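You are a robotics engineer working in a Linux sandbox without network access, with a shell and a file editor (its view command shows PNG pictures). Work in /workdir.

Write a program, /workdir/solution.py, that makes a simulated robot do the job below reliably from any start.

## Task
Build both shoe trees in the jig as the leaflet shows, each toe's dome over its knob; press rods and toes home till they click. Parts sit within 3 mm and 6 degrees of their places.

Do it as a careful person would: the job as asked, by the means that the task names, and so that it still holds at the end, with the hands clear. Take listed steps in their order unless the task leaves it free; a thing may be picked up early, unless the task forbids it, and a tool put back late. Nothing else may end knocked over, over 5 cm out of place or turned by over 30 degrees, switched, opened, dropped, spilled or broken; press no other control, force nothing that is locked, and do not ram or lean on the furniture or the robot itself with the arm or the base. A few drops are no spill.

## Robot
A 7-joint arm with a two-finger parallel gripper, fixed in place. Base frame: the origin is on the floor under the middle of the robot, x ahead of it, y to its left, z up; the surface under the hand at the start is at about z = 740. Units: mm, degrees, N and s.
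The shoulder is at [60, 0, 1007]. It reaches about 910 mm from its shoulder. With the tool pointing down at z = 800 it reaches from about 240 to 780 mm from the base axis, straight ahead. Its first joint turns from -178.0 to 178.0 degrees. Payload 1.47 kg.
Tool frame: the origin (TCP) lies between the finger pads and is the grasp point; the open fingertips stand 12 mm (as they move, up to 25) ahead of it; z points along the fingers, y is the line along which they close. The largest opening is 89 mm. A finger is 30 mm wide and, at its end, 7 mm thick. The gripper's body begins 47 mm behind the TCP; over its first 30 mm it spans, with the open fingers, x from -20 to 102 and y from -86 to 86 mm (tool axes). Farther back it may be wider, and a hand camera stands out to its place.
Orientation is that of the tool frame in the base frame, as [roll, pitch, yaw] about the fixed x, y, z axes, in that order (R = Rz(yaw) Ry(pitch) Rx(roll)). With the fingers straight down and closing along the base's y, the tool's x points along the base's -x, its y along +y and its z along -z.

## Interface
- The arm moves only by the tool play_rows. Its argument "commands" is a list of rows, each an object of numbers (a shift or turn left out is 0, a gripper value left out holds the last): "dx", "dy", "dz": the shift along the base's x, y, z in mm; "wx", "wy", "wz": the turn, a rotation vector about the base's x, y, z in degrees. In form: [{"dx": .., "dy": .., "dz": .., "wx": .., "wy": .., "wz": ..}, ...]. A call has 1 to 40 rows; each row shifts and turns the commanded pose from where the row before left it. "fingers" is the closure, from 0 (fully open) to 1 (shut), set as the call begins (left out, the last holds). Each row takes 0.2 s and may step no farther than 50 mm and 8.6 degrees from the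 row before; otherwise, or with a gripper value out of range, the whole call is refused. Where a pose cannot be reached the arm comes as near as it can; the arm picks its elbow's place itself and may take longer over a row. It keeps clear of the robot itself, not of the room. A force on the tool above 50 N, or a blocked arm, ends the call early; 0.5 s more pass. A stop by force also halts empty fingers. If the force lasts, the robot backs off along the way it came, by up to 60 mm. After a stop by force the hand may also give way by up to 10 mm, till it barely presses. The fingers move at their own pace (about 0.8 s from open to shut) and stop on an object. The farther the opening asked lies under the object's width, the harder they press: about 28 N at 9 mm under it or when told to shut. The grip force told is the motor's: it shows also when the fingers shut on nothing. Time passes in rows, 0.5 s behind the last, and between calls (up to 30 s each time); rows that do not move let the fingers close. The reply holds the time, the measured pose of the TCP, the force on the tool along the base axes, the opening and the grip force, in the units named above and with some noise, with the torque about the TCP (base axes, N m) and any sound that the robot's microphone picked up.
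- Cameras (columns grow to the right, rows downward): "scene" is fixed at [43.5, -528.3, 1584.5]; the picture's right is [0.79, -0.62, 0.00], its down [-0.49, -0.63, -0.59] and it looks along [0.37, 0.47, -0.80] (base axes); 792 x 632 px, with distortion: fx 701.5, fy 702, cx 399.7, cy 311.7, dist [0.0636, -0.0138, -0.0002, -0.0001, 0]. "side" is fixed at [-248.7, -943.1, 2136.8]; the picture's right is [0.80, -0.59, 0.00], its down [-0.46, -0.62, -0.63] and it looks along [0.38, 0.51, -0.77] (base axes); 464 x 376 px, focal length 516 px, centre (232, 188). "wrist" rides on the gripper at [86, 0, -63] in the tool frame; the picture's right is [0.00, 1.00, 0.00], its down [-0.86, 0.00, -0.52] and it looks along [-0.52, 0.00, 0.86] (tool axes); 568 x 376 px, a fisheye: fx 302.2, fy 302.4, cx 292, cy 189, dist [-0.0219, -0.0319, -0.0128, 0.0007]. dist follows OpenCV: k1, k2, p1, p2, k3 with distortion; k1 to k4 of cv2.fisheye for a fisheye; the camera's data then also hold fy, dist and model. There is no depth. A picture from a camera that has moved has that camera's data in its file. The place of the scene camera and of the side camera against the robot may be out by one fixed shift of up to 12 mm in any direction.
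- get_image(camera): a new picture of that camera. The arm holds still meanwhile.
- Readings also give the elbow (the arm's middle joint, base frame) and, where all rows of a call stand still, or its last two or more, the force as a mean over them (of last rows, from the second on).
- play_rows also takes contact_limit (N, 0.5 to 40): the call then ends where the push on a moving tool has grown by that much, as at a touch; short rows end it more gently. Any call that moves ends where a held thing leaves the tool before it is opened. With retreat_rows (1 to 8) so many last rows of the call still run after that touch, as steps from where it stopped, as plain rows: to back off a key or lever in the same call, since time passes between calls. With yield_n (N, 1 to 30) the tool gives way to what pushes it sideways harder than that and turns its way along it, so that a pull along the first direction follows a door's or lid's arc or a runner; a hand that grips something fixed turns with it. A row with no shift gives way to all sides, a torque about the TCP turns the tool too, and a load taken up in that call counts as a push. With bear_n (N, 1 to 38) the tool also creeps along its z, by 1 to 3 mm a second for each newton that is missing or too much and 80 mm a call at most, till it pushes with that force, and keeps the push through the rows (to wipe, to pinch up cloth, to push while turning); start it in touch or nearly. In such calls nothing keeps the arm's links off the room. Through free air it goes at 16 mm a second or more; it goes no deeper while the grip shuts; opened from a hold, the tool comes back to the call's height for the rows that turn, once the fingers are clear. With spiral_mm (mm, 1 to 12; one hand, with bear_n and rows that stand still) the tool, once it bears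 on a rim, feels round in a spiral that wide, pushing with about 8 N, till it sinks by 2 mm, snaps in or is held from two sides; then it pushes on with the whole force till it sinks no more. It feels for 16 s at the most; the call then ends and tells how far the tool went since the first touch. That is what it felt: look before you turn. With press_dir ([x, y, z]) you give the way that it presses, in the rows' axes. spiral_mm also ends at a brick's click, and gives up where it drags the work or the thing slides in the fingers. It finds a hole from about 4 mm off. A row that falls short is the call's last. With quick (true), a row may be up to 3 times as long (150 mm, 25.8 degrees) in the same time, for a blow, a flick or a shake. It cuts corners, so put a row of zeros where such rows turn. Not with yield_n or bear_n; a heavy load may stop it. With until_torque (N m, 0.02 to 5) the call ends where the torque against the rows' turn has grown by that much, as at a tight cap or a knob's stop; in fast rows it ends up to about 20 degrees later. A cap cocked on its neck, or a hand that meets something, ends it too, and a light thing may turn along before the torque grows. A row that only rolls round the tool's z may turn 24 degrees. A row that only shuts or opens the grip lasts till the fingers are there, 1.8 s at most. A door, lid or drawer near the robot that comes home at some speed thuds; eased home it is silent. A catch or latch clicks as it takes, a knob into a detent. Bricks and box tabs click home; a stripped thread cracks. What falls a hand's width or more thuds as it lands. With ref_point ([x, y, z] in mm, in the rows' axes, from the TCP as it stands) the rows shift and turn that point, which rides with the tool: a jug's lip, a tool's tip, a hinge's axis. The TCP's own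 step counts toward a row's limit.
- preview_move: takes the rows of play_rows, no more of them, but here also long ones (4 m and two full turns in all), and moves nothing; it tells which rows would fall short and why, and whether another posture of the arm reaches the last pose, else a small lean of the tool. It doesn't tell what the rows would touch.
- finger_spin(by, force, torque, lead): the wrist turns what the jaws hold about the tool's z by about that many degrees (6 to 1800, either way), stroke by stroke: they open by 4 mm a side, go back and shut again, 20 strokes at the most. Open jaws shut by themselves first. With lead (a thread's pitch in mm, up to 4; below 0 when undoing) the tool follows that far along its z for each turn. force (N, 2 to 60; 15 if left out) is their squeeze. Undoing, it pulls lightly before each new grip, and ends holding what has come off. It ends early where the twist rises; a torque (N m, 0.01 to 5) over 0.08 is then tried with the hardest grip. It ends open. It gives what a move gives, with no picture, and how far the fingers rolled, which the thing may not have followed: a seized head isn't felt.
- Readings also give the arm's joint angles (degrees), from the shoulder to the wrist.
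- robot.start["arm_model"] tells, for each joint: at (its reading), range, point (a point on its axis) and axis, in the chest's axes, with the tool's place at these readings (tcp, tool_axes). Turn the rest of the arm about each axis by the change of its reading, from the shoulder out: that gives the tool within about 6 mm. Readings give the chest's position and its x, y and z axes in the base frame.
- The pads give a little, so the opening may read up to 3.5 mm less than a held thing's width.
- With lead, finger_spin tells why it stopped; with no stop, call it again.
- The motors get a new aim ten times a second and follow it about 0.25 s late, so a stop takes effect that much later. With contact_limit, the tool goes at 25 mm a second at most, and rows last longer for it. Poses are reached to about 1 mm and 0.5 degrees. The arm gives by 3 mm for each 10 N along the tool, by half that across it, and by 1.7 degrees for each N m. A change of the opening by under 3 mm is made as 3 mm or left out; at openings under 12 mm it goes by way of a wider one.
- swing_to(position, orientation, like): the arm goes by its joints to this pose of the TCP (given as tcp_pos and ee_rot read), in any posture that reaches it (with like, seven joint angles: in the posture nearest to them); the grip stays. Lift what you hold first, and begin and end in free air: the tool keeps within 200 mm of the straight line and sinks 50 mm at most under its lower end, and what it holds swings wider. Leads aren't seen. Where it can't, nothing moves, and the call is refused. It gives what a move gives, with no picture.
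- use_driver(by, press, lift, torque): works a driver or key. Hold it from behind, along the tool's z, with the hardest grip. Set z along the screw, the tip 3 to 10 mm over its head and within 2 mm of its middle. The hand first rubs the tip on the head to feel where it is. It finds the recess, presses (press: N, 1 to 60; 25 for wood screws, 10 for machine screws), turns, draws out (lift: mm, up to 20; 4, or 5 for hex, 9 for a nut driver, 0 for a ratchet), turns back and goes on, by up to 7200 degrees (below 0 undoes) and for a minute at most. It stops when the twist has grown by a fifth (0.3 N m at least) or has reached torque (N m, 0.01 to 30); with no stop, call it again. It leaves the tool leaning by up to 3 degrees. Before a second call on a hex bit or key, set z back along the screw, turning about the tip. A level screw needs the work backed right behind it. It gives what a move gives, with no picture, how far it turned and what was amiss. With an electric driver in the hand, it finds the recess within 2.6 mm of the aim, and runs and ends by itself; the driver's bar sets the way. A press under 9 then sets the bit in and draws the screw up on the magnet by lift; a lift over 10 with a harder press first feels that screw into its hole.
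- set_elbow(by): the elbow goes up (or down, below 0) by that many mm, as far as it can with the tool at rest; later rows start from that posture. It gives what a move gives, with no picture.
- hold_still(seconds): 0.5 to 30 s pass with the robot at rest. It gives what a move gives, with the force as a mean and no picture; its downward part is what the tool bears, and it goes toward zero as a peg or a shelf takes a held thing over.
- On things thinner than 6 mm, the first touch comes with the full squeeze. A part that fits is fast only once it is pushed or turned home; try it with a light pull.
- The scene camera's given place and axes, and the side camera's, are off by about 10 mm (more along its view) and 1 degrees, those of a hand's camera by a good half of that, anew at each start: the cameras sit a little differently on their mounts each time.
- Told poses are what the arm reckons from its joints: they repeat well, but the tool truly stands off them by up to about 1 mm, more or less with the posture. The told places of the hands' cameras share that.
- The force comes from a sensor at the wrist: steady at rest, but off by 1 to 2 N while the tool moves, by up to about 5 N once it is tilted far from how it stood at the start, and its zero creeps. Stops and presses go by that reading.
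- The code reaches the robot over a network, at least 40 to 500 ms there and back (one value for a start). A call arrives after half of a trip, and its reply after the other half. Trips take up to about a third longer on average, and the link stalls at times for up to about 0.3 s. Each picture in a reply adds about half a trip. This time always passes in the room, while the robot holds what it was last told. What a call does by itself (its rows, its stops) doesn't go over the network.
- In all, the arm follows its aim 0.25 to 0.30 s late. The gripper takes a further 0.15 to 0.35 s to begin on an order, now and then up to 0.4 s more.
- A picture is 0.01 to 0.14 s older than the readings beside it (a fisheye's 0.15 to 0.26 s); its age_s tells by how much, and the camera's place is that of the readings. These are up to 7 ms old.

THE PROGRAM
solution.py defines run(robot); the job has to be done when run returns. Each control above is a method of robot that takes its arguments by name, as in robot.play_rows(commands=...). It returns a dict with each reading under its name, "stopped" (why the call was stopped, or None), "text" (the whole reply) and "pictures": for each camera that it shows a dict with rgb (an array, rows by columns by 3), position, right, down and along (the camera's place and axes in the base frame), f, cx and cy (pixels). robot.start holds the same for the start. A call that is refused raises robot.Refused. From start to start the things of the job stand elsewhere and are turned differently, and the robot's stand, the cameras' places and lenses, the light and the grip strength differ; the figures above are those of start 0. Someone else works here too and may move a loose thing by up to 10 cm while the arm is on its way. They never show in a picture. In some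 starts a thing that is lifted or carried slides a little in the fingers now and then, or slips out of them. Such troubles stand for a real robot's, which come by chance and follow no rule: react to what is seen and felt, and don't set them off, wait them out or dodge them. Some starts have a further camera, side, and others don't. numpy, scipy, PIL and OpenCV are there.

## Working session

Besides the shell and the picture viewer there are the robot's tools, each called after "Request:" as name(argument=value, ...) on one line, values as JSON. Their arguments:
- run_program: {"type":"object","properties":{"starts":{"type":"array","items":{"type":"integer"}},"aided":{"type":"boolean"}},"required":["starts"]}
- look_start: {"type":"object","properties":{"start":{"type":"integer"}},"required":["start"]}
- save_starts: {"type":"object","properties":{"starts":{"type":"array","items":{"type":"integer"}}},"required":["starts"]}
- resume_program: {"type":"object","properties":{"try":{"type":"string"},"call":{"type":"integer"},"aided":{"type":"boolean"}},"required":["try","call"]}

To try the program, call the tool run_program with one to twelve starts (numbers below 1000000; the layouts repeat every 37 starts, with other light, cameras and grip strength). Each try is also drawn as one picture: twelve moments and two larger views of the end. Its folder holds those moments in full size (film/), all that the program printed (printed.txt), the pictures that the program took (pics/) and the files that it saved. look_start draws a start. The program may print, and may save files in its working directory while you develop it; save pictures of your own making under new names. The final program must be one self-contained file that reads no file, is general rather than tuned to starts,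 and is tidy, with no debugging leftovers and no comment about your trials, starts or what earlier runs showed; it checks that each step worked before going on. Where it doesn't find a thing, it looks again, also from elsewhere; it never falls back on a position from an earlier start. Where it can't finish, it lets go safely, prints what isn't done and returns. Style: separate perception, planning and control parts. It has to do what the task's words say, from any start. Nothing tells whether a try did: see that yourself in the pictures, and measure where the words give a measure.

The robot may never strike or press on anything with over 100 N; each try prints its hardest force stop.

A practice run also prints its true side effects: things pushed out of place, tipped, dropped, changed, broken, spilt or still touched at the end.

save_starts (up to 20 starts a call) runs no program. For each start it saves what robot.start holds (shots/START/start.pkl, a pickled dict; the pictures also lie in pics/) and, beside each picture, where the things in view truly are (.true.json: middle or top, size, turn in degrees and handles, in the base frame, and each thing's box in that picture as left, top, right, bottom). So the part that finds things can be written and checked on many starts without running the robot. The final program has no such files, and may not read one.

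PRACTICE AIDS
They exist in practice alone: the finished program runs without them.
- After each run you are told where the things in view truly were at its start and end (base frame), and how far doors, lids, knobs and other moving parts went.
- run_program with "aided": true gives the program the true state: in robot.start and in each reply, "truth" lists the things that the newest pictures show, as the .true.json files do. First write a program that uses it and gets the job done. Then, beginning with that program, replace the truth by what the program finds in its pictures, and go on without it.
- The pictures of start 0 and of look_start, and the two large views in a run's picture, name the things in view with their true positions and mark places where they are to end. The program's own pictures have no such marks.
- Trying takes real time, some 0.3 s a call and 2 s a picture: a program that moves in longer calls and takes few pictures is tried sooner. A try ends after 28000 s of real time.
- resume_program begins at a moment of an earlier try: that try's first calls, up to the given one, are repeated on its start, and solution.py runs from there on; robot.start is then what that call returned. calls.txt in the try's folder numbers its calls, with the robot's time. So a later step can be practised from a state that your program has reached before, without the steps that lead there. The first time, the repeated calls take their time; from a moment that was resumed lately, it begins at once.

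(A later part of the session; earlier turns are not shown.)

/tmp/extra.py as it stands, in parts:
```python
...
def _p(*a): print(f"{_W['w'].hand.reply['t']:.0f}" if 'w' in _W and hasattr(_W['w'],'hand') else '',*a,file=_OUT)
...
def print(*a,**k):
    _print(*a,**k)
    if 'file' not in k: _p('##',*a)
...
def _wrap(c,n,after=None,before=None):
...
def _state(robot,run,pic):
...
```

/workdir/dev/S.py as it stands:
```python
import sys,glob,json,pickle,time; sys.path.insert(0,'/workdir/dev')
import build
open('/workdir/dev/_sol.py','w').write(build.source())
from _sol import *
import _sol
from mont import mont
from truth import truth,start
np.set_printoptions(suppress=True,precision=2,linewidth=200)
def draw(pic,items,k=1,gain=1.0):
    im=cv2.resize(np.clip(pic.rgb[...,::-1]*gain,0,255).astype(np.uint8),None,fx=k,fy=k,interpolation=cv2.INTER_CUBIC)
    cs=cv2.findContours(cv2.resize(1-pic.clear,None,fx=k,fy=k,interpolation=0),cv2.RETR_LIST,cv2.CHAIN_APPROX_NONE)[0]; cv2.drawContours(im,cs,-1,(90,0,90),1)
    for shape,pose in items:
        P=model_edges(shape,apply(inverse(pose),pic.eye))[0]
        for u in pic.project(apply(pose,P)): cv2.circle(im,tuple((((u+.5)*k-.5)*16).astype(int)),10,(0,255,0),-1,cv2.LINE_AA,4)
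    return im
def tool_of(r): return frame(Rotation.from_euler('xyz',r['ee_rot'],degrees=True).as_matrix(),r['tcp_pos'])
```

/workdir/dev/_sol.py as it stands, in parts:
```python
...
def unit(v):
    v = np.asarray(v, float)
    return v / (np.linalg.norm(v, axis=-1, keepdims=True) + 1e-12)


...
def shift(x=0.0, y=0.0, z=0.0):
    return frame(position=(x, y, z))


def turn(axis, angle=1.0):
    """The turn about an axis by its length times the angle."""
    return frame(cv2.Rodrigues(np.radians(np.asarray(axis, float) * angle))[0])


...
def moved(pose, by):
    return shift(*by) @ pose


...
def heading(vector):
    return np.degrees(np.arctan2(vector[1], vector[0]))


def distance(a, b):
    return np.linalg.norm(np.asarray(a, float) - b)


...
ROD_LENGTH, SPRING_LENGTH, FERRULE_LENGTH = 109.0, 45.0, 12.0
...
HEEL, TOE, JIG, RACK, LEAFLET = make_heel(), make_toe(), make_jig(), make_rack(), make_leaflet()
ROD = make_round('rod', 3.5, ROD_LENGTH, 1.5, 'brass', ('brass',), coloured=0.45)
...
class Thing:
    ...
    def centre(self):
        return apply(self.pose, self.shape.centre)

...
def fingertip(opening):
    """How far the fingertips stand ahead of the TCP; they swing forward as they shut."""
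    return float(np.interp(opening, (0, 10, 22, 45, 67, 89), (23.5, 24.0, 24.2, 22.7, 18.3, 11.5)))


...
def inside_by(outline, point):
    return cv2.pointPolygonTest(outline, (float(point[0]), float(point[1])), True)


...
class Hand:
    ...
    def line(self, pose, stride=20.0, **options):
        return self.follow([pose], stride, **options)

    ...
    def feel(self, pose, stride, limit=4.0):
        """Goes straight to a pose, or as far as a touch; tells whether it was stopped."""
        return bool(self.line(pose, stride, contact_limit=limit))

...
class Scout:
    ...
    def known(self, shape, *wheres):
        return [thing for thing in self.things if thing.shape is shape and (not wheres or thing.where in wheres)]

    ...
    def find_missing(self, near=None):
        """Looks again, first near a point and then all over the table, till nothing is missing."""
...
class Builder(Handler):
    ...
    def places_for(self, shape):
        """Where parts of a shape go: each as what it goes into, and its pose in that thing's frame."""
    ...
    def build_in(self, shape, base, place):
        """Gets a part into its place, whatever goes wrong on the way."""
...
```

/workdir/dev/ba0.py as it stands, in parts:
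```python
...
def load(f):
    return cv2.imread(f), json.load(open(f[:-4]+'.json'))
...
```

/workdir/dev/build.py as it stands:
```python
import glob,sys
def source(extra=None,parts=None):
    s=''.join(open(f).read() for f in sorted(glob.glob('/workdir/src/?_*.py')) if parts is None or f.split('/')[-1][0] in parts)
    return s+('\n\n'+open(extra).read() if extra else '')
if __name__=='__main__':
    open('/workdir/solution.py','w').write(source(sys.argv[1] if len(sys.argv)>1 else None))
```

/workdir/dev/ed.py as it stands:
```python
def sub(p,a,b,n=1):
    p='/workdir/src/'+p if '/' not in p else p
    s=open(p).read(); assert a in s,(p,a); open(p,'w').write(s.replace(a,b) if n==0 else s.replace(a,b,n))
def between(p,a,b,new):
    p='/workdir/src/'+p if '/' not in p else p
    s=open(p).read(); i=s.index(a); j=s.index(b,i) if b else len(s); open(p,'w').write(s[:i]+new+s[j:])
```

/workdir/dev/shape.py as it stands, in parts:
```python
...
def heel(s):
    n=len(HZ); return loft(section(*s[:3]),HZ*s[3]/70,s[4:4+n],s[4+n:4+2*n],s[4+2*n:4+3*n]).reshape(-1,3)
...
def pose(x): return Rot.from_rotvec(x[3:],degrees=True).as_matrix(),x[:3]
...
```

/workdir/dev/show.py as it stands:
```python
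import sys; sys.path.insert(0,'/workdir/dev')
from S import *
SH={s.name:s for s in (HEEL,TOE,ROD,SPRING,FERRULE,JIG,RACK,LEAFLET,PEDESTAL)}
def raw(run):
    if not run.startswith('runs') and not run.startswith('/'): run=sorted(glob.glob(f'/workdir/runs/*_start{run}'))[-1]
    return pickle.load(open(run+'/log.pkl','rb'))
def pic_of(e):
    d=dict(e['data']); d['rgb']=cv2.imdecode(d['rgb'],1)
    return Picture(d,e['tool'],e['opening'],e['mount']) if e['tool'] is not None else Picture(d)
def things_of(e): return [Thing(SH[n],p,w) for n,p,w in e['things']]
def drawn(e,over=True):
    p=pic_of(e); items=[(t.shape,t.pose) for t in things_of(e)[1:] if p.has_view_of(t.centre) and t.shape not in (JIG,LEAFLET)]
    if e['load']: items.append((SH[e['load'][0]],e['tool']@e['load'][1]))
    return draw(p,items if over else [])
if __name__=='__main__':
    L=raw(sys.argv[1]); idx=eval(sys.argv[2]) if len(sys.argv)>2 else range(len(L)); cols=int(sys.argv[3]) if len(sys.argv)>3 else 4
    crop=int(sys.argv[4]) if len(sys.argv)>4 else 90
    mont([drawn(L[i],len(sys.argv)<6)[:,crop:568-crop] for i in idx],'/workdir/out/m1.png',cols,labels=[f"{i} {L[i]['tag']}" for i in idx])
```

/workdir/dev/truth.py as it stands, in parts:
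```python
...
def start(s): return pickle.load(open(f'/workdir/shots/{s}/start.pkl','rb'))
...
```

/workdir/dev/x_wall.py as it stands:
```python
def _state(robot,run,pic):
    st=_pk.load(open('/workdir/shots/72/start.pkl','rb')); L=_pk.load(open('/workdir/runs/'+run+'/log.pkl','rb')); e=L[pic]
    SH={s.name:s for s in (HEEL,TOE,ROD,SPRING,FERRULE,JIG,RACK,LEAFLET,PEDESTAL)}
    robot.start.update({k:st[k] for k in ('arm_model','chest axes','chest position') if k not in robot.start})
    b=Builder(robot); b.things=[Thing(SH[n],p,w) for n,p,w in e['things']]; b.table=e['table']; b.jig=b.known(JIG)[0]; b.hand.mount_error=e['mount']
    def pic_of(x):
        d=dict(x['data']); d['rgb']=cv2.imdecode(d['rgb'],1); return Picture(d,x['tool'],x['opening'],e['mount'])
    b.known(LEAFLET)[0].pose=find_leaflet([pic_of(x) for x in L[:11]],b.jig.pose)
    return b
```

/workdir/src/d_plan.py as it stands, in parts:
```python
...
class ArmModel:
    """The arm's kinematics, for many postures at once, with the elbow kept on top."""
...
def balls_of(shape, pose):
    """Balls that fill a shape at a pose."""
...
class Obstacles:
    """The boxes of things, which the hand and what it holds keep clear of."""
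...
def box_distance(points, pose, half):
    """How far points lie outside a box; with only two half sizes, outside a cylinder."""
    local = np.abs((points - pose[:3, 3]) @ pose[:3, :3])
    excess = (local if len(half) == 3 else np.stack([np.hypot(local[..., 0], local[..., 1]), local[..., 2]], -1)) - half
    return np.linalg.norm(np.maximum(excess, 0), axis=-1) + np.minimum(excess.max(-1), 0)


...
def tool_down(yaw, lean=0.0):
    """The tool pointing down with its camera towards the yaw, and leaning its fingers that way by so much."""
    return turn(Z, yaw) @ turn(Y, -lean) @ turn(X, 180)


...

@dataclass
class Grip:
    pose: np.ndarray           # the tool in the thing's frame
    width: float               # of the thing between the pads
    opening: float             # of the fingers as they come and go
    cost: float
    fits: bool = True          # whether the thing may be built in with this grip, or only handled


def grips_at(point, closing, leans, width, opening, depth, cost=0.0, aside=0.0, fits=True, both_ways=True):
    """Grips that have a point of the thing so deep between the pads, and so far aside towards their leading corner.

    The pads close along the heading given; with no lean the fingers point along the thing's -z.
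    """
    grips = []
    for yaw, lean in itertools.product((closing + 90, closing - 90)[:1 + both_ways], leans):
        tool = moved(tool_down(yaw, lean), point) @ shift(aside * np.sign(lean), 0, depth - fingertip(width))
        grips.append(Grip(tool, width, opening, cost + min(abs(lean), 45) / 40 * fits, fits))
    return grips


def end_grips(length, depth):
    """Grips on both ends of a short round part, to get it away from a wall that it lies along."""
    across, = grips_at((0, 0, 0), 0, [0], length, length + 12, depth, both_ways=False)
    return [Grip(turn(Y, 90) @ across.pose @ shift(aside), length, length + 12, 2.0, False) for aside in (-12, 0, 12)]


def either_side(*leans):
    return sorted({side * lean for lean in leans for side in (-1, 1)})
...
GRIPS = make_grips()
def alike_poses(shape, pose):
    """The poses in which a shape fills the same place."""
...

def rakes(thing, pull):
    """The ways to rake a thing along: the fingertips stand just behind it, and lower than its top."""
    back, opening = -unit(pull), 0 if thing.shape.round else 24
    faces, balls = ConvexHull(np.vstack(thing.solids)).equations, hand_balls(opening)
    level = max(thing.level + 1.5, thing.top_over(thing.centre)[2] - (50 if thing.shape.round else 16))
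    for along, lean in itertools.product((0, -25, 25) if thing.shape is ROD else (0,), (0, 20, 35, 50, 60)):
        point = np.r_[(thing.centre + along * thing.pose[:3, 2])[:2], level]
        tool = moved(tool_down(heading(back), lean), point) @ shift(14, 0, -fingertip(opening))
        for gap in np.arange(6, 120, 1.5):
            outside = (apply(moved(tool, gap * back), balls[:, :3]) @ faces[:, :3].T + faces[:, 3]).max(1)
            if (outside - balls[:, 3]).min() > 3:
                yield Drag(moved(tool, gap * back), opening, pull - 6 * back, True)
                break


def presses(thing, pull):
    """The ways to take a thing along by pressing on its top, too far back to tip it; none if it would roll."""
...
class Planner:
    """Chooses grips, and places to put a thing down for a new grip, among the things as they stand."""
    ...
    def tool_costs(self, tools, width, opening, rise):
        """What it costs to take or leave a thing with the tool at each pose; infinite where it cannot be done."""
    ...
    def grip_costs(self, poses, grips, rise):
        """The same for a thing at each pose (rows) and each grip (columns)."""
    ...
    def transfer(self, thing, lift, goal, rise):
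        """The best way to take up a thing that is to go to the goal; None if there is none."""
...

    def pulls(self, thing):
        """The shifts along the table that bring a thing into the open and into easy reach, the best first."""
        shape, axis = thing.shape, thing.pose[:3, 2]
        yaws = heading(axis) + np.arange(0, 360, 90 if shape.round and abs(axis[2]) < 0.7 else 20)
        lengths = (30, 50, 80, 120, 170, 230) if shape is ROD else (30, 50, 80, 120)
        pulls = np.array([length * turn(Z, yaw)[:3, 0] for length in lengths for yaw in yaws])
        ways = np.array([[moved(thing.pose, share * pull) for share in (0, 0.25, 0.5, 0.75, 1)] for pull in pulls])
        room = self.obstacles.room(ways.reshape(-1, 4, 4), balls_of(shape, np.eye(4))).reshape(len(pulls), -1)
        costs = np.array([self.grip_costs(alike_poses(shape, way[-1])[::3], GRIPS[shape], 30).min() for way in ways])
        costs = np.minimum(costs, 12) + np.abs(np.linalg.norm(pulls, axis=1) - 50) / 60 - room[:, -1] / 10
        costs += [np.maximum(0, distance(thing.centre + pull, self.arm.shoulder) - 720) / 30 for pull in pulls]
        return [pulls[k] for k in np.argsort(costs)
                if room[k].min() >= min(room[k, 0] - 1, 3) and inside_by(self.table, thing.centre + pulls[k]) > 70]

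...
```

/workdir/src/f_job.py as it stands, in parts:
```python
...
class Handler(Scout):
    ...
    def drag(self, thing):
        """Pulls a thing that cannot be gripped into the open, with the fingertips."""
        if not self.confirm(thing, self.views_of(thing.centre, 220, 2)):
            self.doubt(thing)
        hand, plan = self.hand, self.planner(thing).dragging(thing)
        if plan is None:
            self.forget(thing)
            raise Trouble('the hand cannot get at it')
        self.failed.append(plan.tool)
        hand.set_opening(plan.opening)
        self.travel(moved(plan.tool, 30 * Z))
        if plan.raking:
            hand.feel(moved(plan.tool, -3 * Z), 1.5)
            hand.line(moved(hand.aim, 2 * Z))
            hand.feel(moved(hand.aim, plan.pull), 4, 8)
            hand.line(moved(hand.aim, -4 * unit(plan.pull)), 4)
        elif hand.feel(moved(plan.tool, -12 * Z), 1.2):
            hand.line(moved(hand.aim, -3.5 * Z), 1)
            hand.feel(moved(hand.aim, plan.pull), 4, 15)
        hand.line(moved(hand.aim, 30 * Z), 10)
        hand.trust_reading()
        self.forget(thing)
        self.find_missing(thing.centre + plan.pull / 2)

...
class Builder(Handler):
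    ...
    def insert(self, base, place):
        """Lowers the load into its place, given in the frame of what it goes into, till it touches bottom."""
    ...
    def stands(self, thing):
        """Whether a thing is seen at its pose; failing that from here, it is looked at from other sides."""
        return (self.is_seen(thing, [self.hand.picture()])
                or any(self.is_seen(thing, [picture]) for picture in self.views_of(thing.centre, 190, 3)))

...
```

View /workdir/out/m1.png

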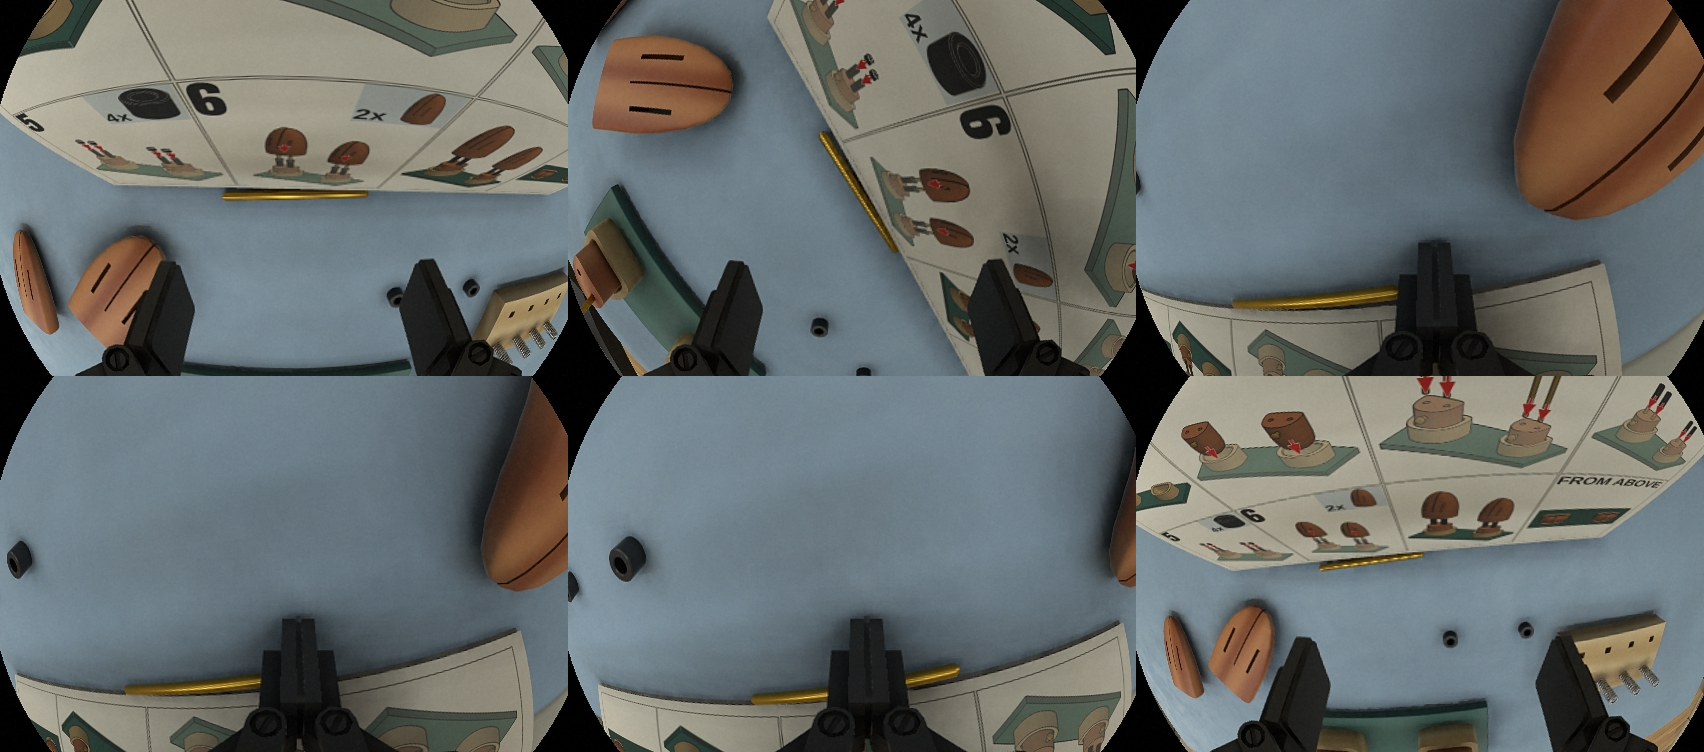

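```bash
cd /workdir && rm -rf /tmp/src_bak5 && cp -r src /tmp/src_bak5 && python3 - <<'E'
import sys; sys.path.insert(0,'dev')
from ed import *
between('d_plan.py','@dataclass\nclass Drag:','def rakes(','''@dataclass
class Drag:
    """A pull along the table: the tool's pose to begin in, and the fingers' opening.

    The fingertips rake the thing along from behind, or else press on its top. Where they are to follow a wall,
    they first feel for it with a sidestep, about half way along which it stands.
    """
    tool: np.ndarray
    opening: float
    pull: np.ndarray
    raking: bool
    sidestep: np.ndarray = field(default_factory=lambda: np.zeros(3))


def shoves(rod, wall, half):
    """The ways to push a rod that lies along a box end-on, till more than half of it is past the box; shortest first."""
    offset, axis = rod.centre - wall[:3, 3], rod.pose[:3, 2]
    k = np.abs(axis @ wall[:3, :3]).argmax()
    along, gap = wall[:3, k] * np.sign(offset @ wall[:3, k]), box_distance(rod.centre, wall, half)
    if len(half) == 3 and abs(axis @ along) > 0.97 and gap < 15:
        out = unit((offset - (offset @ along) * along) * (1, 1, 0))
        for ahead in (along, -along):
            behind = rod.centre - (ROD_LENGTH / 2 + 14) * ahead + (25 - gap) * out - 2 * Z
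            tool = moved(tool_down(heading(out)), behind) @ shift(z=-fingertip(0))
            yield Drag(tool, 0, (half[k] + 15 - offset @ ahead) * ahead, True, -15 * out)


''')
between('d_plan.py','    def pulls(self, thing):',None,'''    def has_way(self, thing, pull):
        """Whether a thing can be pulled so without meeting another, or coming near the table's edge."""
        way = np.array([moved(thing.pose, share * pull) for share in np.linspace(0, 1, 7)])
        room = self.obstacles.room(way, balls_of(thing.shape, np.eye(4)))
        return room.min() >= min(room[0] - 1, 3) and inside_by(self.table, thing.centre + pull) > 70

    def pulls(self, thing):
        """The shifts along the table that bring a thing into the open and into easy reach, the best first."""
        shape, axis = thing.shape, thing.pose[:3, 2]
        yaws = heading(axis) + np.arange(0, 360, 90 if shape.round and abs(axis[2]) < 0.7 else 20)
        pulls = np.array([length * turn(Z, yaw)[:3, 0] for length in (30, 50, 80, 120) for yaw in yaws])
        ends = np.array([moved(thing.pose, pull) for pull in pulls])
        costs = np.array([self.grip_costs(alike_poses(shape, end)[::3], GRIPS[shape], 30).min() for end in ends])
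        costs = np.minimum(costs, 12) + np.abs(np.linalg.norm(pulls, axis=1) - 50) / 60
        costs -= self.obstacles.room(ends, balls_of(shape, np.eye(4))) / 10
        costs += [np.maximum(0, distance(thing.centre + pull, self.arm.shoulder) - 720) / 30 for pull in pulls]
        return [pull for pull in pulls[np.argsort(costs)] if self.has_way(thing, pull)]

    def drag_costs(self, drags):
        """What each of some drags costs, which differ only in the tool's pose."""
        if not drags:
            return []
        tools, opening, pull = np.array([drag.tool for drag in drags]), drags[0].opening, drags[0].pull
        way = drags[0].sidestep / 2 + np.linspace(0 * pull, pull, 3 + int(np.linalg.norm(pull) / 70))
        return list(3 * np.mean([self.tool_costs(shift(*at) @ tools, opening, opening, 20) for at in way], axis=0))

    def dragging(self, thing):
        """The best way to pull a thing that cannot be gripped where it is into the open; None if there is none."""
        for box in self.obstacles.boxes * (thing.shape is ROD):
            for shove in shoves(thing, *box):
                if self.has_way(thing, shove.pull) and np.isfinite(self.drag_costs([shove])[0]):
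                    return shove
        for pull in self.pulls(thing):
            raking, pressing = list(rakes(thing, pull)), list(presses(thing, pull))
            costs = self.drag_costs(raking) + [cost + 6 for cost in self.drag_costs(pressing)]
            if np.isfinite(min(costs, default=np.inf)):
                return (raking + pressing)[np.argmin(costs)]
        return None
''')
sub('f_job.py','''            hand.line(moved(hand.aim, 2 * Z))
            hand.feel(moved(hand.aim, plan.pull), 4, 8)
''','''            hand.line(moved(hand.aim, 2 * Z))
            if plan.sidestep.any() and hand.feel(moved(hand.aim, plan.sidestep), 1, 3):
                hand.line(moved(hand.pose, -1.2 * unit(plan.sidestep)))
            hand.feel(moved(hand.aim, plan.pull), 4, 8)
''')
E
cat > /tmp/t_shove.py <<'E'
import sys; sys.path.insert(0,'/workdir/dev')
from show import *
st=pickle.load(open(sorted(glob.glob('/workdir/shots/*/start.pkl'))[0],'rb')); arm=ArmModel(st)
for run in sys.argv[1:]:
    L=raw(run); e=[x for x in L if sum(n=='heel' and w=='built in' for n,p,w in x['things'])==2][3]; T=things_of(e)
    lf=[t for t in T if t.shape is LEAFLET][0]; heel=[t for t in T if t.shape is HEEL][1]; goal=heel.pose@shift(14,0,29)
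    P=Planner(arm,Obstacles(T),e['table'],[]); W=shift(*lf.pose[:2,3],743.5)@turn(Z,heading(lf.pose[:,0])); row=[]
    for x in (-170,-120,-60,0,60,120,170):
        th=Thing(ROD,W@shift(x,3.0)@turn(Z,1)@turn(Y,90)); tr=P.transfer(th,35,goal,37.5)
        if tr: row.append(f'{x}:grip'); continue
        dr=P.dragging(th); after=dr and P.transfer(Thing(ROD,moved(th.pose,dr.pull)),35,goal,37.5)
        row.append(f"{x}:{'none' if not dr else ('shove' if dr.sidestep.any() else 'rake' if dr.raking else 'press')+str(int(dr.pull@W[:3,0]))}{'+' if after else '-'}(r{int(distance(th.centre[:2],arm.shoulder[:2]))})")
    print(run,' '.join(row),flush=True)
E
python3 /tmp/t_shove.py 232 233 234 235 236 237 238 239 240 241 242 243; awk 'length>120' src/*.py
```

```text
232 -170:press49-(r840) -120:press49-(r827) -60:press49-(r815) 0:press49-(r807) 60:press49-(r804) 120:press49-(r805) 170:press49-(r809)
233 -170:shove-61+(r712) -120:shove-111+(r685) -60:shove-171+(r657) 0:press49-(r634) 60:press119+(r616) 120:press79+(r603) 170:press119+(r596)
234 -170:press49-(r768) -120:press49-(r760) -60:press49-(r755) 0:press49-(r754) 60:press-49-(r758) 120:press-49-(r766) 170:press-49-(r777)
235 -170:press49-(r811) -120:press49-(r803) -60:press49-(r797) 0:none-(r796) 60:none-(r799) 120:none-(r807) 170:none-(r817)
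236 -170:press49-(r745) -120:press49-(r742) -60:press-49-(r743) 0:press-49-(r748) 60:press-49-(r759) 120:press-49-(r774) 170:press-49-(r789)
237 -170:press29-(r763) -120:press49-(r749) -60:press49-(r737) 0:press49-(r729) 60:press49-(r727) 120:press-49-(r729) 170:press-49-(r735)
238 -170:press49-(r879) -120:press49-(r861) -60:press49-(r843) 0:press49-(r829) 60:press49-(r819) 120:press49-(r814) 170:press49-(r813)
239 -170:press49-(r723) -120:press49-(r715) -60:press49-(r710) 0:press49-(r710) 60:press-49-(r715) 120:press-49-(r725) 170:press-49-(r737)
240 -170:press-119+(r675) -120:press49-(r672) -60:press-49-(r673) 0:press-49-(r680) 60:press-49-(r692) 120:press-49-(r709) 170:shove61-(r726)
241 -170:none-(r805) -120:press49-(r790) -60:press49-(r774) 0:press49-(r763) 60:press49-(r757) 120:press49-(r756) 170:press-49-(r758)
242 -170:press49-(r741) -120:press49-(r740) -60:press-49-(r744) 0:press-49-(r752) 60:press-49-(r765) 120:press-49-(r782) 170:press-49-(r800)
243 -170:press49-(r760) -120:press49-(r754) -60:press49-(r751) 0:none-(r753) 60:press49-(r760) 120:press-49-(r772) 170:press-49-(r785)
    """The ways to push a rod that lies along a box end-on, till more than half of it is past the box; shortest first."""
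```

```bash
cd /workdir && python3 - <<'E'
import sys; sys.path.insert(0,'dev')
from ed import *
between('d_plan.py','def shoves(','def rakes(','''def shoves(rod, wall, half):
    """The ways to push a rod that lies along a box end-on, till more than half of it is past the box."""
    offset, axis = rod.centre - wall[:3, 3], rod.pose[:3, 2]
    k, gap = np.abs(axis @ wall[:3, :3]).argmax(), box_distance(rod.centre, wall, half)
    along = wall[:3, k]
    if len(half) == 3 and abs(axis @ along) > 0.97 and gap < 15:
        out = unit((offset - (offset @ along) * along) * (1, 1, 0))
        for ahead, facing, lean in itertools.product((along, -along), (along, -along), (10, 20, 30, 40, 48)):
            tip = rod.centre - (ROD_LENGTH / 2 + 22) * ahead + (17 - gap) * out + (lean / 9 - 2) * Z
            tool = moved(turn(np.cross(Z, out), lean) @ tool_down(heading(facing)), tip) @ shift(z=-fingertip(0))
            yield Drag(tool, 0, (half[k] + 15 - offset @ ahead) * ahead, True, -15 * out)


''')
between('d_plan.py','        for box in self.obstacles.boxes * (thing.shape is ROD):','        for pull in self.pulls(thing):','''        shoving = [shove for box in self.obstacles.boxes * (thing.shape is ROD) for shove in shoves(thing, *box)
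                   if self.has_way(thing, shove.pull)]
        costs = [self.drag_costs([shove])[0] + np.linalg.norm(shove.pull) / 25 for shove in shoving]
        if np.isfinite(min(costs, default=np.inf)):
            return shoving[np.argmin(costs)]
''')
sub('f_job.py','plan.sidestep), 1, 3):','plan.sidestep), 1):')
E
python3 /tmp/t_shove.py 232 233 234 235 236 237 238 239 240 241 242 243; awk 'length>120' src/*.py
```

```text
232 -170:shove-61-(r840) -120:shove-111-(r827) -60:shove-171-(r815) 0:shove232-(r807) 60:shove172-(r804) 120:shove112-(r805) 170:shove62-(r809)
233 -170:shove-61+(r712) -120:shove-111+(r685) -60:shove-171+(r657) 0:shove-231-(r634) 60:shove172+(r616) 120:shove112+(r603) 170:shove62+(r596)
234 -170:shove-62-(r768) -120:shove-112-(r760) -60:shove-172-(r755) 0:shove231-(r754) 60:shove171-(r758) 120:shove111-(r766) 170:shove61-(r777)
235 -170:shove-61-(r811) -120:shove-111-(r803) -60:shove-171-(r797) 0:shove-231-(r796) 60:shove-291-(r799) 120:none-(r807) 170:none-(r817)
236 -170:shove-62-(r745) -120:shove-112-(r742) -60:shove-172-(r743) 0:shove231-(r748) 60:shove171-(r759) 120:shove111-(r774) 170:shove61-(r789)
237 -170:shove-62-(r763) -120:shove-112-(r749) -60:shove-172-(r737) 0:shove231-(r729) 60:shove171-(r727) 120:shove111-(r729) 170:shove61-(r735)
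238 -170:press49-(r879) -120:press49-(r861) -60:press49-(r843) 0:press49-(r829) 60:shove171-(r819) 120:shove111-(r814) 170:shove61-(r813)
239 -170:shove-62-(r723) -120:shove-112-(r715) -60:shove-172-(r710) 0:shove-232-(r710) 60:shove171-(r715) 120:shove111-(r725) 170:shove61-(r737)
240 -170:shove-62+(r675) -120:shove-112+(r672) -60:shove-172+(r673) 0:shove231-(r680) 60:shove171-(r692) 120:shove111-(r709) 170:shove61-(r726)
241 -170:shove-62-(r805) -120:shove-112-(r790) -60:shove-172-(r774) 0:shove231-(r763) 60:shove171-(r757) 120:shove111-(r756) 170:shove61-(r758)
242 -170:shove-62-(r741) -120:shove-112-(r740) -60:shove-172-(r744) 0:shove-232-(r752) 60:shove171-(r765) 120:shove111-(r782) 170:shove61-(r800)
243 -170:shove-61-(r760) -120:shove-111-(r754) -60:press49-(r751) 0:none-(r753) 60:press49-(r760) 120:press-49-(r772) 170:shove62-(r785)
```

```bash
cd /workdir && cat > /tmp/t_shove.py <<'E'
import sys; sys.path.insert(0,'/workdir/dev')
from show import *
from multiprocessing import Pool
st=pickle.load(open(sorted(glob.glob('/workdir/shots/*/start.pkl'))[0],'rb')); arm=ArmModel(st)
def one(run):
    L=raw(run); e=[x for x in L if sum(n=='heel' and w=='built in' for n,p,w in x['things'])==2][3]; T=things_of(e)
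    lf=[t for t in T if t.shape is LEAFLET][0]; heel=[t for t in T if t.shape is HEEL][1]; goal=heel.pose@shift(14,0,29)
    P=Planner(arm,Obstacles(T),e['table'],[]); W=shift(*lf.pose[:2,3],743.5)@turn(Z,heading(lf.pose[:,0])); row=[]
    for x in (-150,-60,0,60,150):
        th=Thing(ROD,W@shift(x,3.0)@turn(Z,1)@turn(Y,90)); s=f'{x}:'
        for k in range(4):
            if P.transfer(th,35,goal,37.5): s+='GRIP'; break
            dr=P.dragging(th)
            if not dr: s+='none'; break
            s+=('s' if dr.sidestep.any() else 'r' if dr.raking else 'p')+'%d,%d>'%tuple((dr.pull@W[:3,:3])[:2]); th=Thing(ROD,moved(th.pose,dr.pull-(7*unit(dr.pull) if dr.sidestep.any() else 0)))
        row.append(s)
    return run+' '+'  '.join(row)
for r in Pool(4).imap(one,sys.argv[1:]): print(r,flush=True)
E
nproc; python3 /tmp/t_shove.py 232 233 234 235 236 237 238 239 240 241 242 243
```

```text
2
232 -150:s-81,0>s-6,0>s-6,0>s-6,0>  -60:s-171,0>s-6,0>s-6,0>s-6,0>  0:s232,0>s6,0>s6,0>s6,0>  60:s172,0>s6,0>s6,0>s6,0>  150:s82,0>s6,0>s6,0>s6,0>
233 -150:s-81,0>s-6,0>s-6,0>s-6,0>  -60:s-171,0>s-6,0>s-6,0>s-6,0>  0:s-231,0>s-6,0>s-6,0>s-6,0>  60:s172,0>GRIP  150:s82,0>GRIP
234 -150:s-82,0>p-79,-1>r-1,85>GRIP  -60:s-172,0>p-79,-1>r-1,85>GRIP  0:s231,0>s6,0>s6,0>s6,0>  60:s171,0>s6,0>s6,0>s6,0>  150:s81,0>s6,0>s6,0>s6,0>
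235 -150:s-81,0>p-79,-1>r0,55>r-1,85>  -60:s-171,0>p-79,-1>r0,55>r-1,85>  0:s-231,0>p-79,-1>r0,55>r-1,85>  60:s-291,0>p-79,-1>r0,55>r-1,85>  150:none
236 -150:s-82,0>r0,55>GRIP  -60:s-172,0>r0,55>GRIP  0:s231,0>s6,0>s6,0>s6,0>  60:s171,0>s6,0>s6,0>s6,0>  150:s81,0>s6,0>s6,0>s6,0>
237 -150:s-82,0>s-6,0>s-6,0>s-6,0>  -60:s-172,0>s-6,0>s-6,0>s-6,0>  0:s231,0>s6,0>s6,0>s6,0>  60:s171,0>s6,0>s6,0>s6,0>  150:s81,0>s6,0>s6,0>s6,0>
238 -150:p49,0>p49,0>p49,0>p49,0>  -60:p49,0>p49,0>s192,0>s6,0>  0:p49,0>s182,0>s6,0>s6,0>  60:s171,0>s6,0>s6,0>s6,0>  150:s81,0>s6,0>s6,0>s6,0>
239 -150:s-82,0>s-6,0>s-6,0>s-6,0>  -60:s-172,0>s-6,0>s-6,0>s-6,0>  0:s-232,0>s-6,0>s-6,0>s-6,0>  60:s171,0>s6,0>s6,0>s6,0>  150:s81,0>s6,0>s6,0>s6,0>
240 -150:s-82,0>GRIP  -60:s-172,0>GRIP  0:s231,0>s6,0>s6,0>s6,0>  60:s171,0>s6,0>s6,0>s6,0>  150:s81,0>s6,0>s6,0>s6,0>
241 -150:s-82,0>s-6,0>s-6,0>s-6,0>  -60:s-172,0>s-6,0>s-6,0>s-6,0>  0:s231,0>s6,0>s6,0>s6,0>  60:s171,0>s6,0>s6,0>s6,0>  150:s81,0>s6,0>s6,0>s6,0>
242 -150:s-82,0>s-6,0>s-6,0>s-6,0>  -60:s-172,0>s-6,0>s-6,0>s-6,0>  0:s-232,0>s-6,0>s-6,0>s-6,0>  60:s171,0>s6,0>s6,0>s6,0>  150:s81,0>s6,0>s6,0>s6,0>
243 -150:s-81,0>s-6,0>s-6,0>s-6,0>  -60:p49,0>p49,0>p-49,0>p49,0>  0:none  60:p49,0>p-49,0>p49,0>p-49,0>  150:s82,0>s6,0>s6,0>s6,0>
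```

```bash
cd /workdir && python3 - <<'E'
import sys; sys.path.insert(0,'dev')
from ed import *
sub('d_plan.py','''end-on, till more than half of it is past the box."""''','''end-on, till it is past the box."""''')
sub('d_plan.py','''    if len(half) == 3 and abs(axis @ along) > 0.97 and gap < 15:''','''    if len(half) == 3 and abs(axis @ along) > 0.97 and abs(offset @ along) < half[k] and gap < 15:''')
sub('d_plan.py','(half[k] + 15 - offset @ ahead)','(half[k] + ROD_LENGTH / 2 + 10 - offset @ ahead)')
E
python3 /tmp/t_shove.py 232 233 234 235 236 237 238 239 240 241 242 243
```

```text
232 -150:s-131,0>p-29,0>p29,0>p-29,0>  -60:s341,0>r0,55>p-49,0>r0,55>  0:s281,0>r0,55>p-49,0>r0,55>  60:s221,0>r0,55>p-49,0>r0,55>  150:s131,0>r0,55>p-49,0>r0,55>
233 -150:s-131,0>GRIP  -60:s-221,0>r-1,85>GRIP  0:s-281,0>r-1,85>r55,0>r55,0>  60:s221,0>GRIP  150:s131,0>GRIP
234 -150:s-131,0>p-49,0>r0,55>GRIP  -60:s-221,0>p-49,0>r0,55>GRIP  0:s281,0>r-2,125>GRIP  60:s221,0>r-2,125>GRIP  150:s131,0>r-2,125>GRIP
235 -150:s-131,0>r0,55>r-2,125>GRIP  -60:s-221,0>r0,55>r-2,125>r0,55>  0:s-281,0>r0,55>r-2,125>r0,55>  60:none  150:none
236 -150:s-131,0>r0,55>GRIP  -60:s-221,0>r0,55>GRIP  0:s-281,0>r0,55>GRIP  60:s221,0>p49,0>p-29,0>p49,0>  150:s131,0>p49,0>p-29,0>p49,0>
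237 -150:s-131,0>p-49,0>p29,0>p-49,0>  -60:s-221,0>p-49,0>p29,0>p-49,0>  0:s281,0>r-1,85>GRIP  60:s221,0>r-1,85>GRIP  150:s131,0>r-1,85>GRIP
238 -150:p49,0>p49,0>p49,0>p49,0>  -60:p49,0>p49,0>s241,0>r-2,125>  0:p49,0>s231,0>r-2,125>GRIP  60:s221,0>r-2,125>GRIP  150:s131,0>r-2,125>GRIP
239 -150:s-131,0>GRIP  -60:s-221,0>GRIP  0:s-281,0>GRIP  60:s221,0>r-2,125>GRIP  150:s131,0>r-2,125>GRIP
240 -150:s-131,0>GRIP  -60:s-221,0>GRIP  0:s281,0>r-2,125>r0,35>r55,0>  60:s221,0>r-2,125>r0,35>r55,0>  150:s131,0>r-2,125>r0,35>r55,0>
241 -150:s-131,0>p-49,0>p29,0>p-49,0>  -60:s-221,0>p-49,0>p29,0>p-49,0>  0:s281,0>r0,35>p-79,-1>r0,55>  60:s221,0>r0,35>p-79,-1>r0,55>  150:s131,0>r0,55>GRIP
242 -150:p49,0>s381,0>p49,0>p-29,0>  -60:s341,0>p49,0>p-29,0>p49,0>  0:s281,0>p49,0>p-29,0>p49,0>  60:s221,0>p49,0>p-29,0>p49,0>  150:s131,0>p49,0>p-29,0>p49,0>
243 -150:s-131,0>p-49,0>p-49,0>p49,0>  -60:p49,0>p49,0>p-49,0>p49,0>  0:none  60:p49,0>p-49,0>p49,0>p-49,0>  150:s131,0>r-2,125>GRIP
```

```bash
cd /workdir && cat > /tmp/x1.py <<'E'
_wrap(Planner,'dragging',lambda r,p,th:_p('  plan',r and (r.pull,r.raking,r.sidestep,r.tool[:3,3],r.tool[:3,2].round(2))))
def run(robot):
    b=_state(robot,'037_start221',88); hand=b.hand
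    try:
        b.find_missing(np.array([560,480,740.]))
        for t in b.known(ROD,'racked'): t.where='fixed'
        built=b.known(ROD,'built in')
        base,place=[bp for bp in b.places_for(ROD) if all(distance(t.centre,(bp[0].pose@bp[1])[:3,3])>8 for t in built)][0]
        b.build_in(ROD,base,place); print('built',hand.clicks)
    finally: _pk.dump(_LOG,open('log.pkl','wb'))
E
cat dev/log.py dev/x_wall.py /tmp/x1.py > /tmp/extra.py; python3 dev/build.py /tmp/extra.py
```

```text
(no output)
```

Request:
resume_program(try="runs/037_start221", call=285)

```text
start 221: the program ran to its end; ended at 742 s after 115 calls; force stops 0; side effects: none; picture: runs/040_start221/film.png
truly, at the start (base frame, mm): heel block middle [177.0, 312.0, 775.0], turned 121.0 degrees; coil spring middle [607.0, 198.0, 790.0], turned 131.0 degrees; spring ferrule middle [393.0, 119.0, 746.0], turned 174.0 degrees; coil spring middle [634.0, 168.0, 790.0], turned 131.0 degrees; spring ferrule middle [565.0, 363.0, 746.0], turned -131.0 degrees; heel block middle [139.0, 541.0, 775.0], turned -167.0 degrees; coil spring middle [660.0, 138.0, 790.0], turned 131.0 degrees; spring ferrule middle [623.0, 301.0, 746.0], turned 98.0 degrees; coil spring middle [686.0, 107.0, 790.0], turned 131.0 degrees; spring ferrule middle [409.0, 167.0, 746.0], turned -131.0 degrees; brass rod middle [643.0, 229.0, 799.0], turned 131.0 degrees; brass rod middle [670.0, 199.0, 799.0], turned 131.0 degrees; toe block middle [398.0, 548.0, 755.0], turned 92.0 degrees; brass rod middle [696.0, 169.0, 799.0], turned 131.0 degrees; brass rod middle [722.0, 139.0, 799.0], turned 131.0 degrees; toe block middle [265.0, 657.0, 755.0], turned 127.0 degrees
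truly, at the end (base frame, mm): heel block middle [435.0, 259.0, 791.0], turned -46.0 degrees; coil spring middle [607.0, 198.0, 790.0], turned 131.0 degrees; spring ferrule middle [393.0, 119.0, 746.0], turned 174.0 degrees; coil spring middle [633.0, 168.0, 790.0], turned 131.0 degrees; spring ferrule middle [565.0, 363.0, 746.0], turned -131.0 degrees; heel block middle [329.0, 365.0, 791.0], turned -43.0 degrees; coil spring middle [660.0, 138.0, 790.0], turned 131.0 degrees; spring ferrule middle [623.0, 301.0, 746.0], turned 98.0 degrees; coil spring middle [686.0, 107.0, 790.0], turned 131.0 degrees; spring ferrule middle [409.0, 167.0, 746.0], turned -131.0 degrees; brass rod middle [346.0, 362.0, 855.0], turned -164.0 degrees; brass rod middle [452.0, 256.0, 855.0], turned -45.0 degrees; toe block middle [398.0, 548.0, 755.0], turned 92.0 degrees; brass rod middle [432.0, 276.0, 855.0], turned 180.0 degrees; brass rod middle [326.0, 381.0, 855.0], turned -89.0 degrees; toe block middle [265.0, 657.0, 755.0], turned 127.0 degrees
built 1
```

```bash
cd /workdir && grep -v "confirm<search" runs/040_start221/trace.txt | cut -c1-210
```

```text
517    explain rod [571.9 497.6 743.5] [-0.  1.  0.] 0.73
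532    explain rod [572.  496.6 743.5] [-0.  1. -0.] 0.84
532 drag rod [572.  496.6 743.5]
542   #6 confirm<drag rod [ 1.5  1.5  0.1 -0.  -0.   0.   0. ] 0.95 85
542   plan (array([ 231. , -249.3,   -0.3]), True, array([11. , 10.2,  0. ]), array([503.5, 537.4, 765.9]), array([ 0.2,  0.2, -0.9]))
546    set_opening<drag [573.1 491.1 871.2] F [0.1 0.1 0. ] w 0.0   
596    explain rod [796.1 254.  743.5] [-0.  1. -0.] 0.92
613    explain rod [797.1 253.9 743.5] [0. 1. 0.] 0.81
613 drag rod [797.1 253.9 743.5]
623   #13 confirm<drag rod [-0.3  0.4  0.2  0.   0.   0.  -0.9] 0.94 175
623   plan (array([-41.1, -38. ,   0. ]), True, array([0., 0., 0.]), array([820. , 241.7, 768.8]), array([ 0.4,  0.4, -0.8]))
627    set_opening<drag [787.6 206.2 861.5] F [0.  0.5 0. ] w 0.0   
636    feel<drag [820.7 241.6 768.8] F [0.7 0.1 0.9] w 0.0 stopped in row 23: TOUCH  
653    explain rod [781.9 240.7 743.5] [-0.  1. -0.] 0.9
653    explain rod [1075.9  195.9  743.5] [-0.  1. -0.] 0.44
653    explain rod [ 852.  -208.5  743.5] [0. 1. 0.] 0.45
670    explain rod [781.7 240.  743.5] [0. 1. 0.] 0.83
670 approach rod [781.7 240.  743.5] cost 14.4 final False w 7 z [ 0.3 -0.4 -0.9]
677   #19 confirm<approach rod [ 0.3 -0.2 -0.  -0.  -0.  -0.1 -0.4] 0.93 102
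684   #20 confirm<take rod [-0.3  0.2 -0.2 -0.1 -0.   0.2 -0.1] 0.92 152
686    set_opening<grip [766.8 257.5 769.3] F [1.3 0.  0.8] w 6.8   
688   #21 inspect<take rod [-0.2 -0.3 -0.1 -0.5 -0.1  0.  -0.2] 1.0 78
688   #21 inspect<take rod [-0.2 -0.3 -0.1 -0.5 -0.1  0.  -0.2] 1.0 78
688 put_down [735.  -50.  743.5] [-0.  1. -0.] z [ 0.  -0.5 -0.9]
692   #22 inspect<put_down rod [-0.1 -0.2 -0.  -0.1 -0.   0.  -0.2] 1.0 77
692   #22 inspect<put_down rod [-0.1 -0.2 -0.  -0.1 -0.   0.  -0.2] 1.0 77
698    feel<put_down [735.3 -27.  769.2] F [ 0.9 -0.2  0.8] w 6.8 stopped in row 12: TOUCH  
701 approach rod [735.6 -50.  743.5] cost 4.0 final True w 7 z [ 0. -0. -1.]
706   #23 confirm<approach rod [ 0.   0.  -0.  -0.  -0.   0.2 -0.2] 0.93 102
712   #24 confirm<take rod [-0.  -0.5 -0.   0.  -0.   0.5 -0.9] 0.89 145
715    set_opening<grip [736.  -62.2 766.1] F [0.7 0.  0.5] w 6.8   
716   #25 inspect<take rod [ 0.1 -0.1  0.1 -0.   0.   0.  -0.1] 0.98 38
716   #25 inspect<take rod [ 0.1 -0.1  0.1 -0.   0.   0.  -0.1] 0.98 38
724   #26 inspect<insert rod [ 0.  -0.   0.1  0.   0.1  0.  -0.3] 0.9 40
724   #26 inspect<insert rod [ 0.  -0.   0.1  0.   0.1  0.  -0.3] 0.9 40
724   #26 confirm<insert heel [ 0.4 -0.4  0.   0.   0.  -0.  -0. ] 1.0 5
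734    feel<insert [308.6 396.2 868.4] F [1.8 0.6 1.4] w 6.8 stopped in row 9: TOUCH  
734  inserted [0.1 0.3 1.1] w 6.8 tilt 0.2
735    press<build_in [308.6 396.4 868.2] F [1.2 0.5 5.1] w 6.8   
736    press<build_in [308.8 396.5 868. ] F [1.1 0.2 7.1] w 6.8   
736    press<build_in [308.7 396.1 867.1] F [1.3 1.3 9.5] w 6.8  snap 
741   #27 confirm<is_seen rod [ 0.3  0.3 -0.8 -0.1  0.  -0.  -0.2] 0.98 75
741 ## built 1
```

View /workdir/runs/040_start221/film.png

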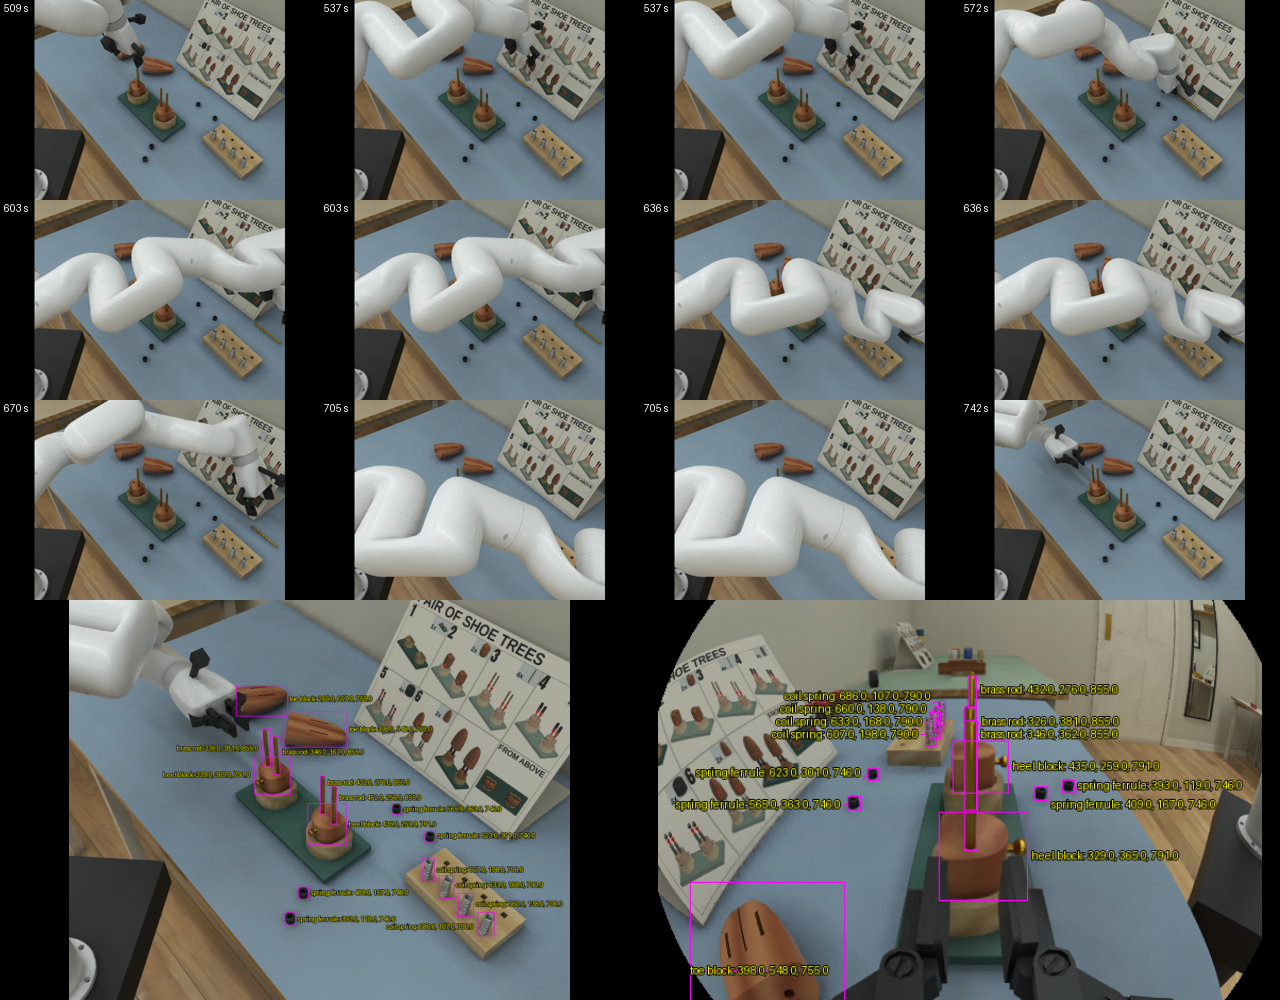

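```bash
cd /workdir && awk 'length>120' src/*.py; python3 dev/build.py dev/log.py
```

```text
(no output)
```

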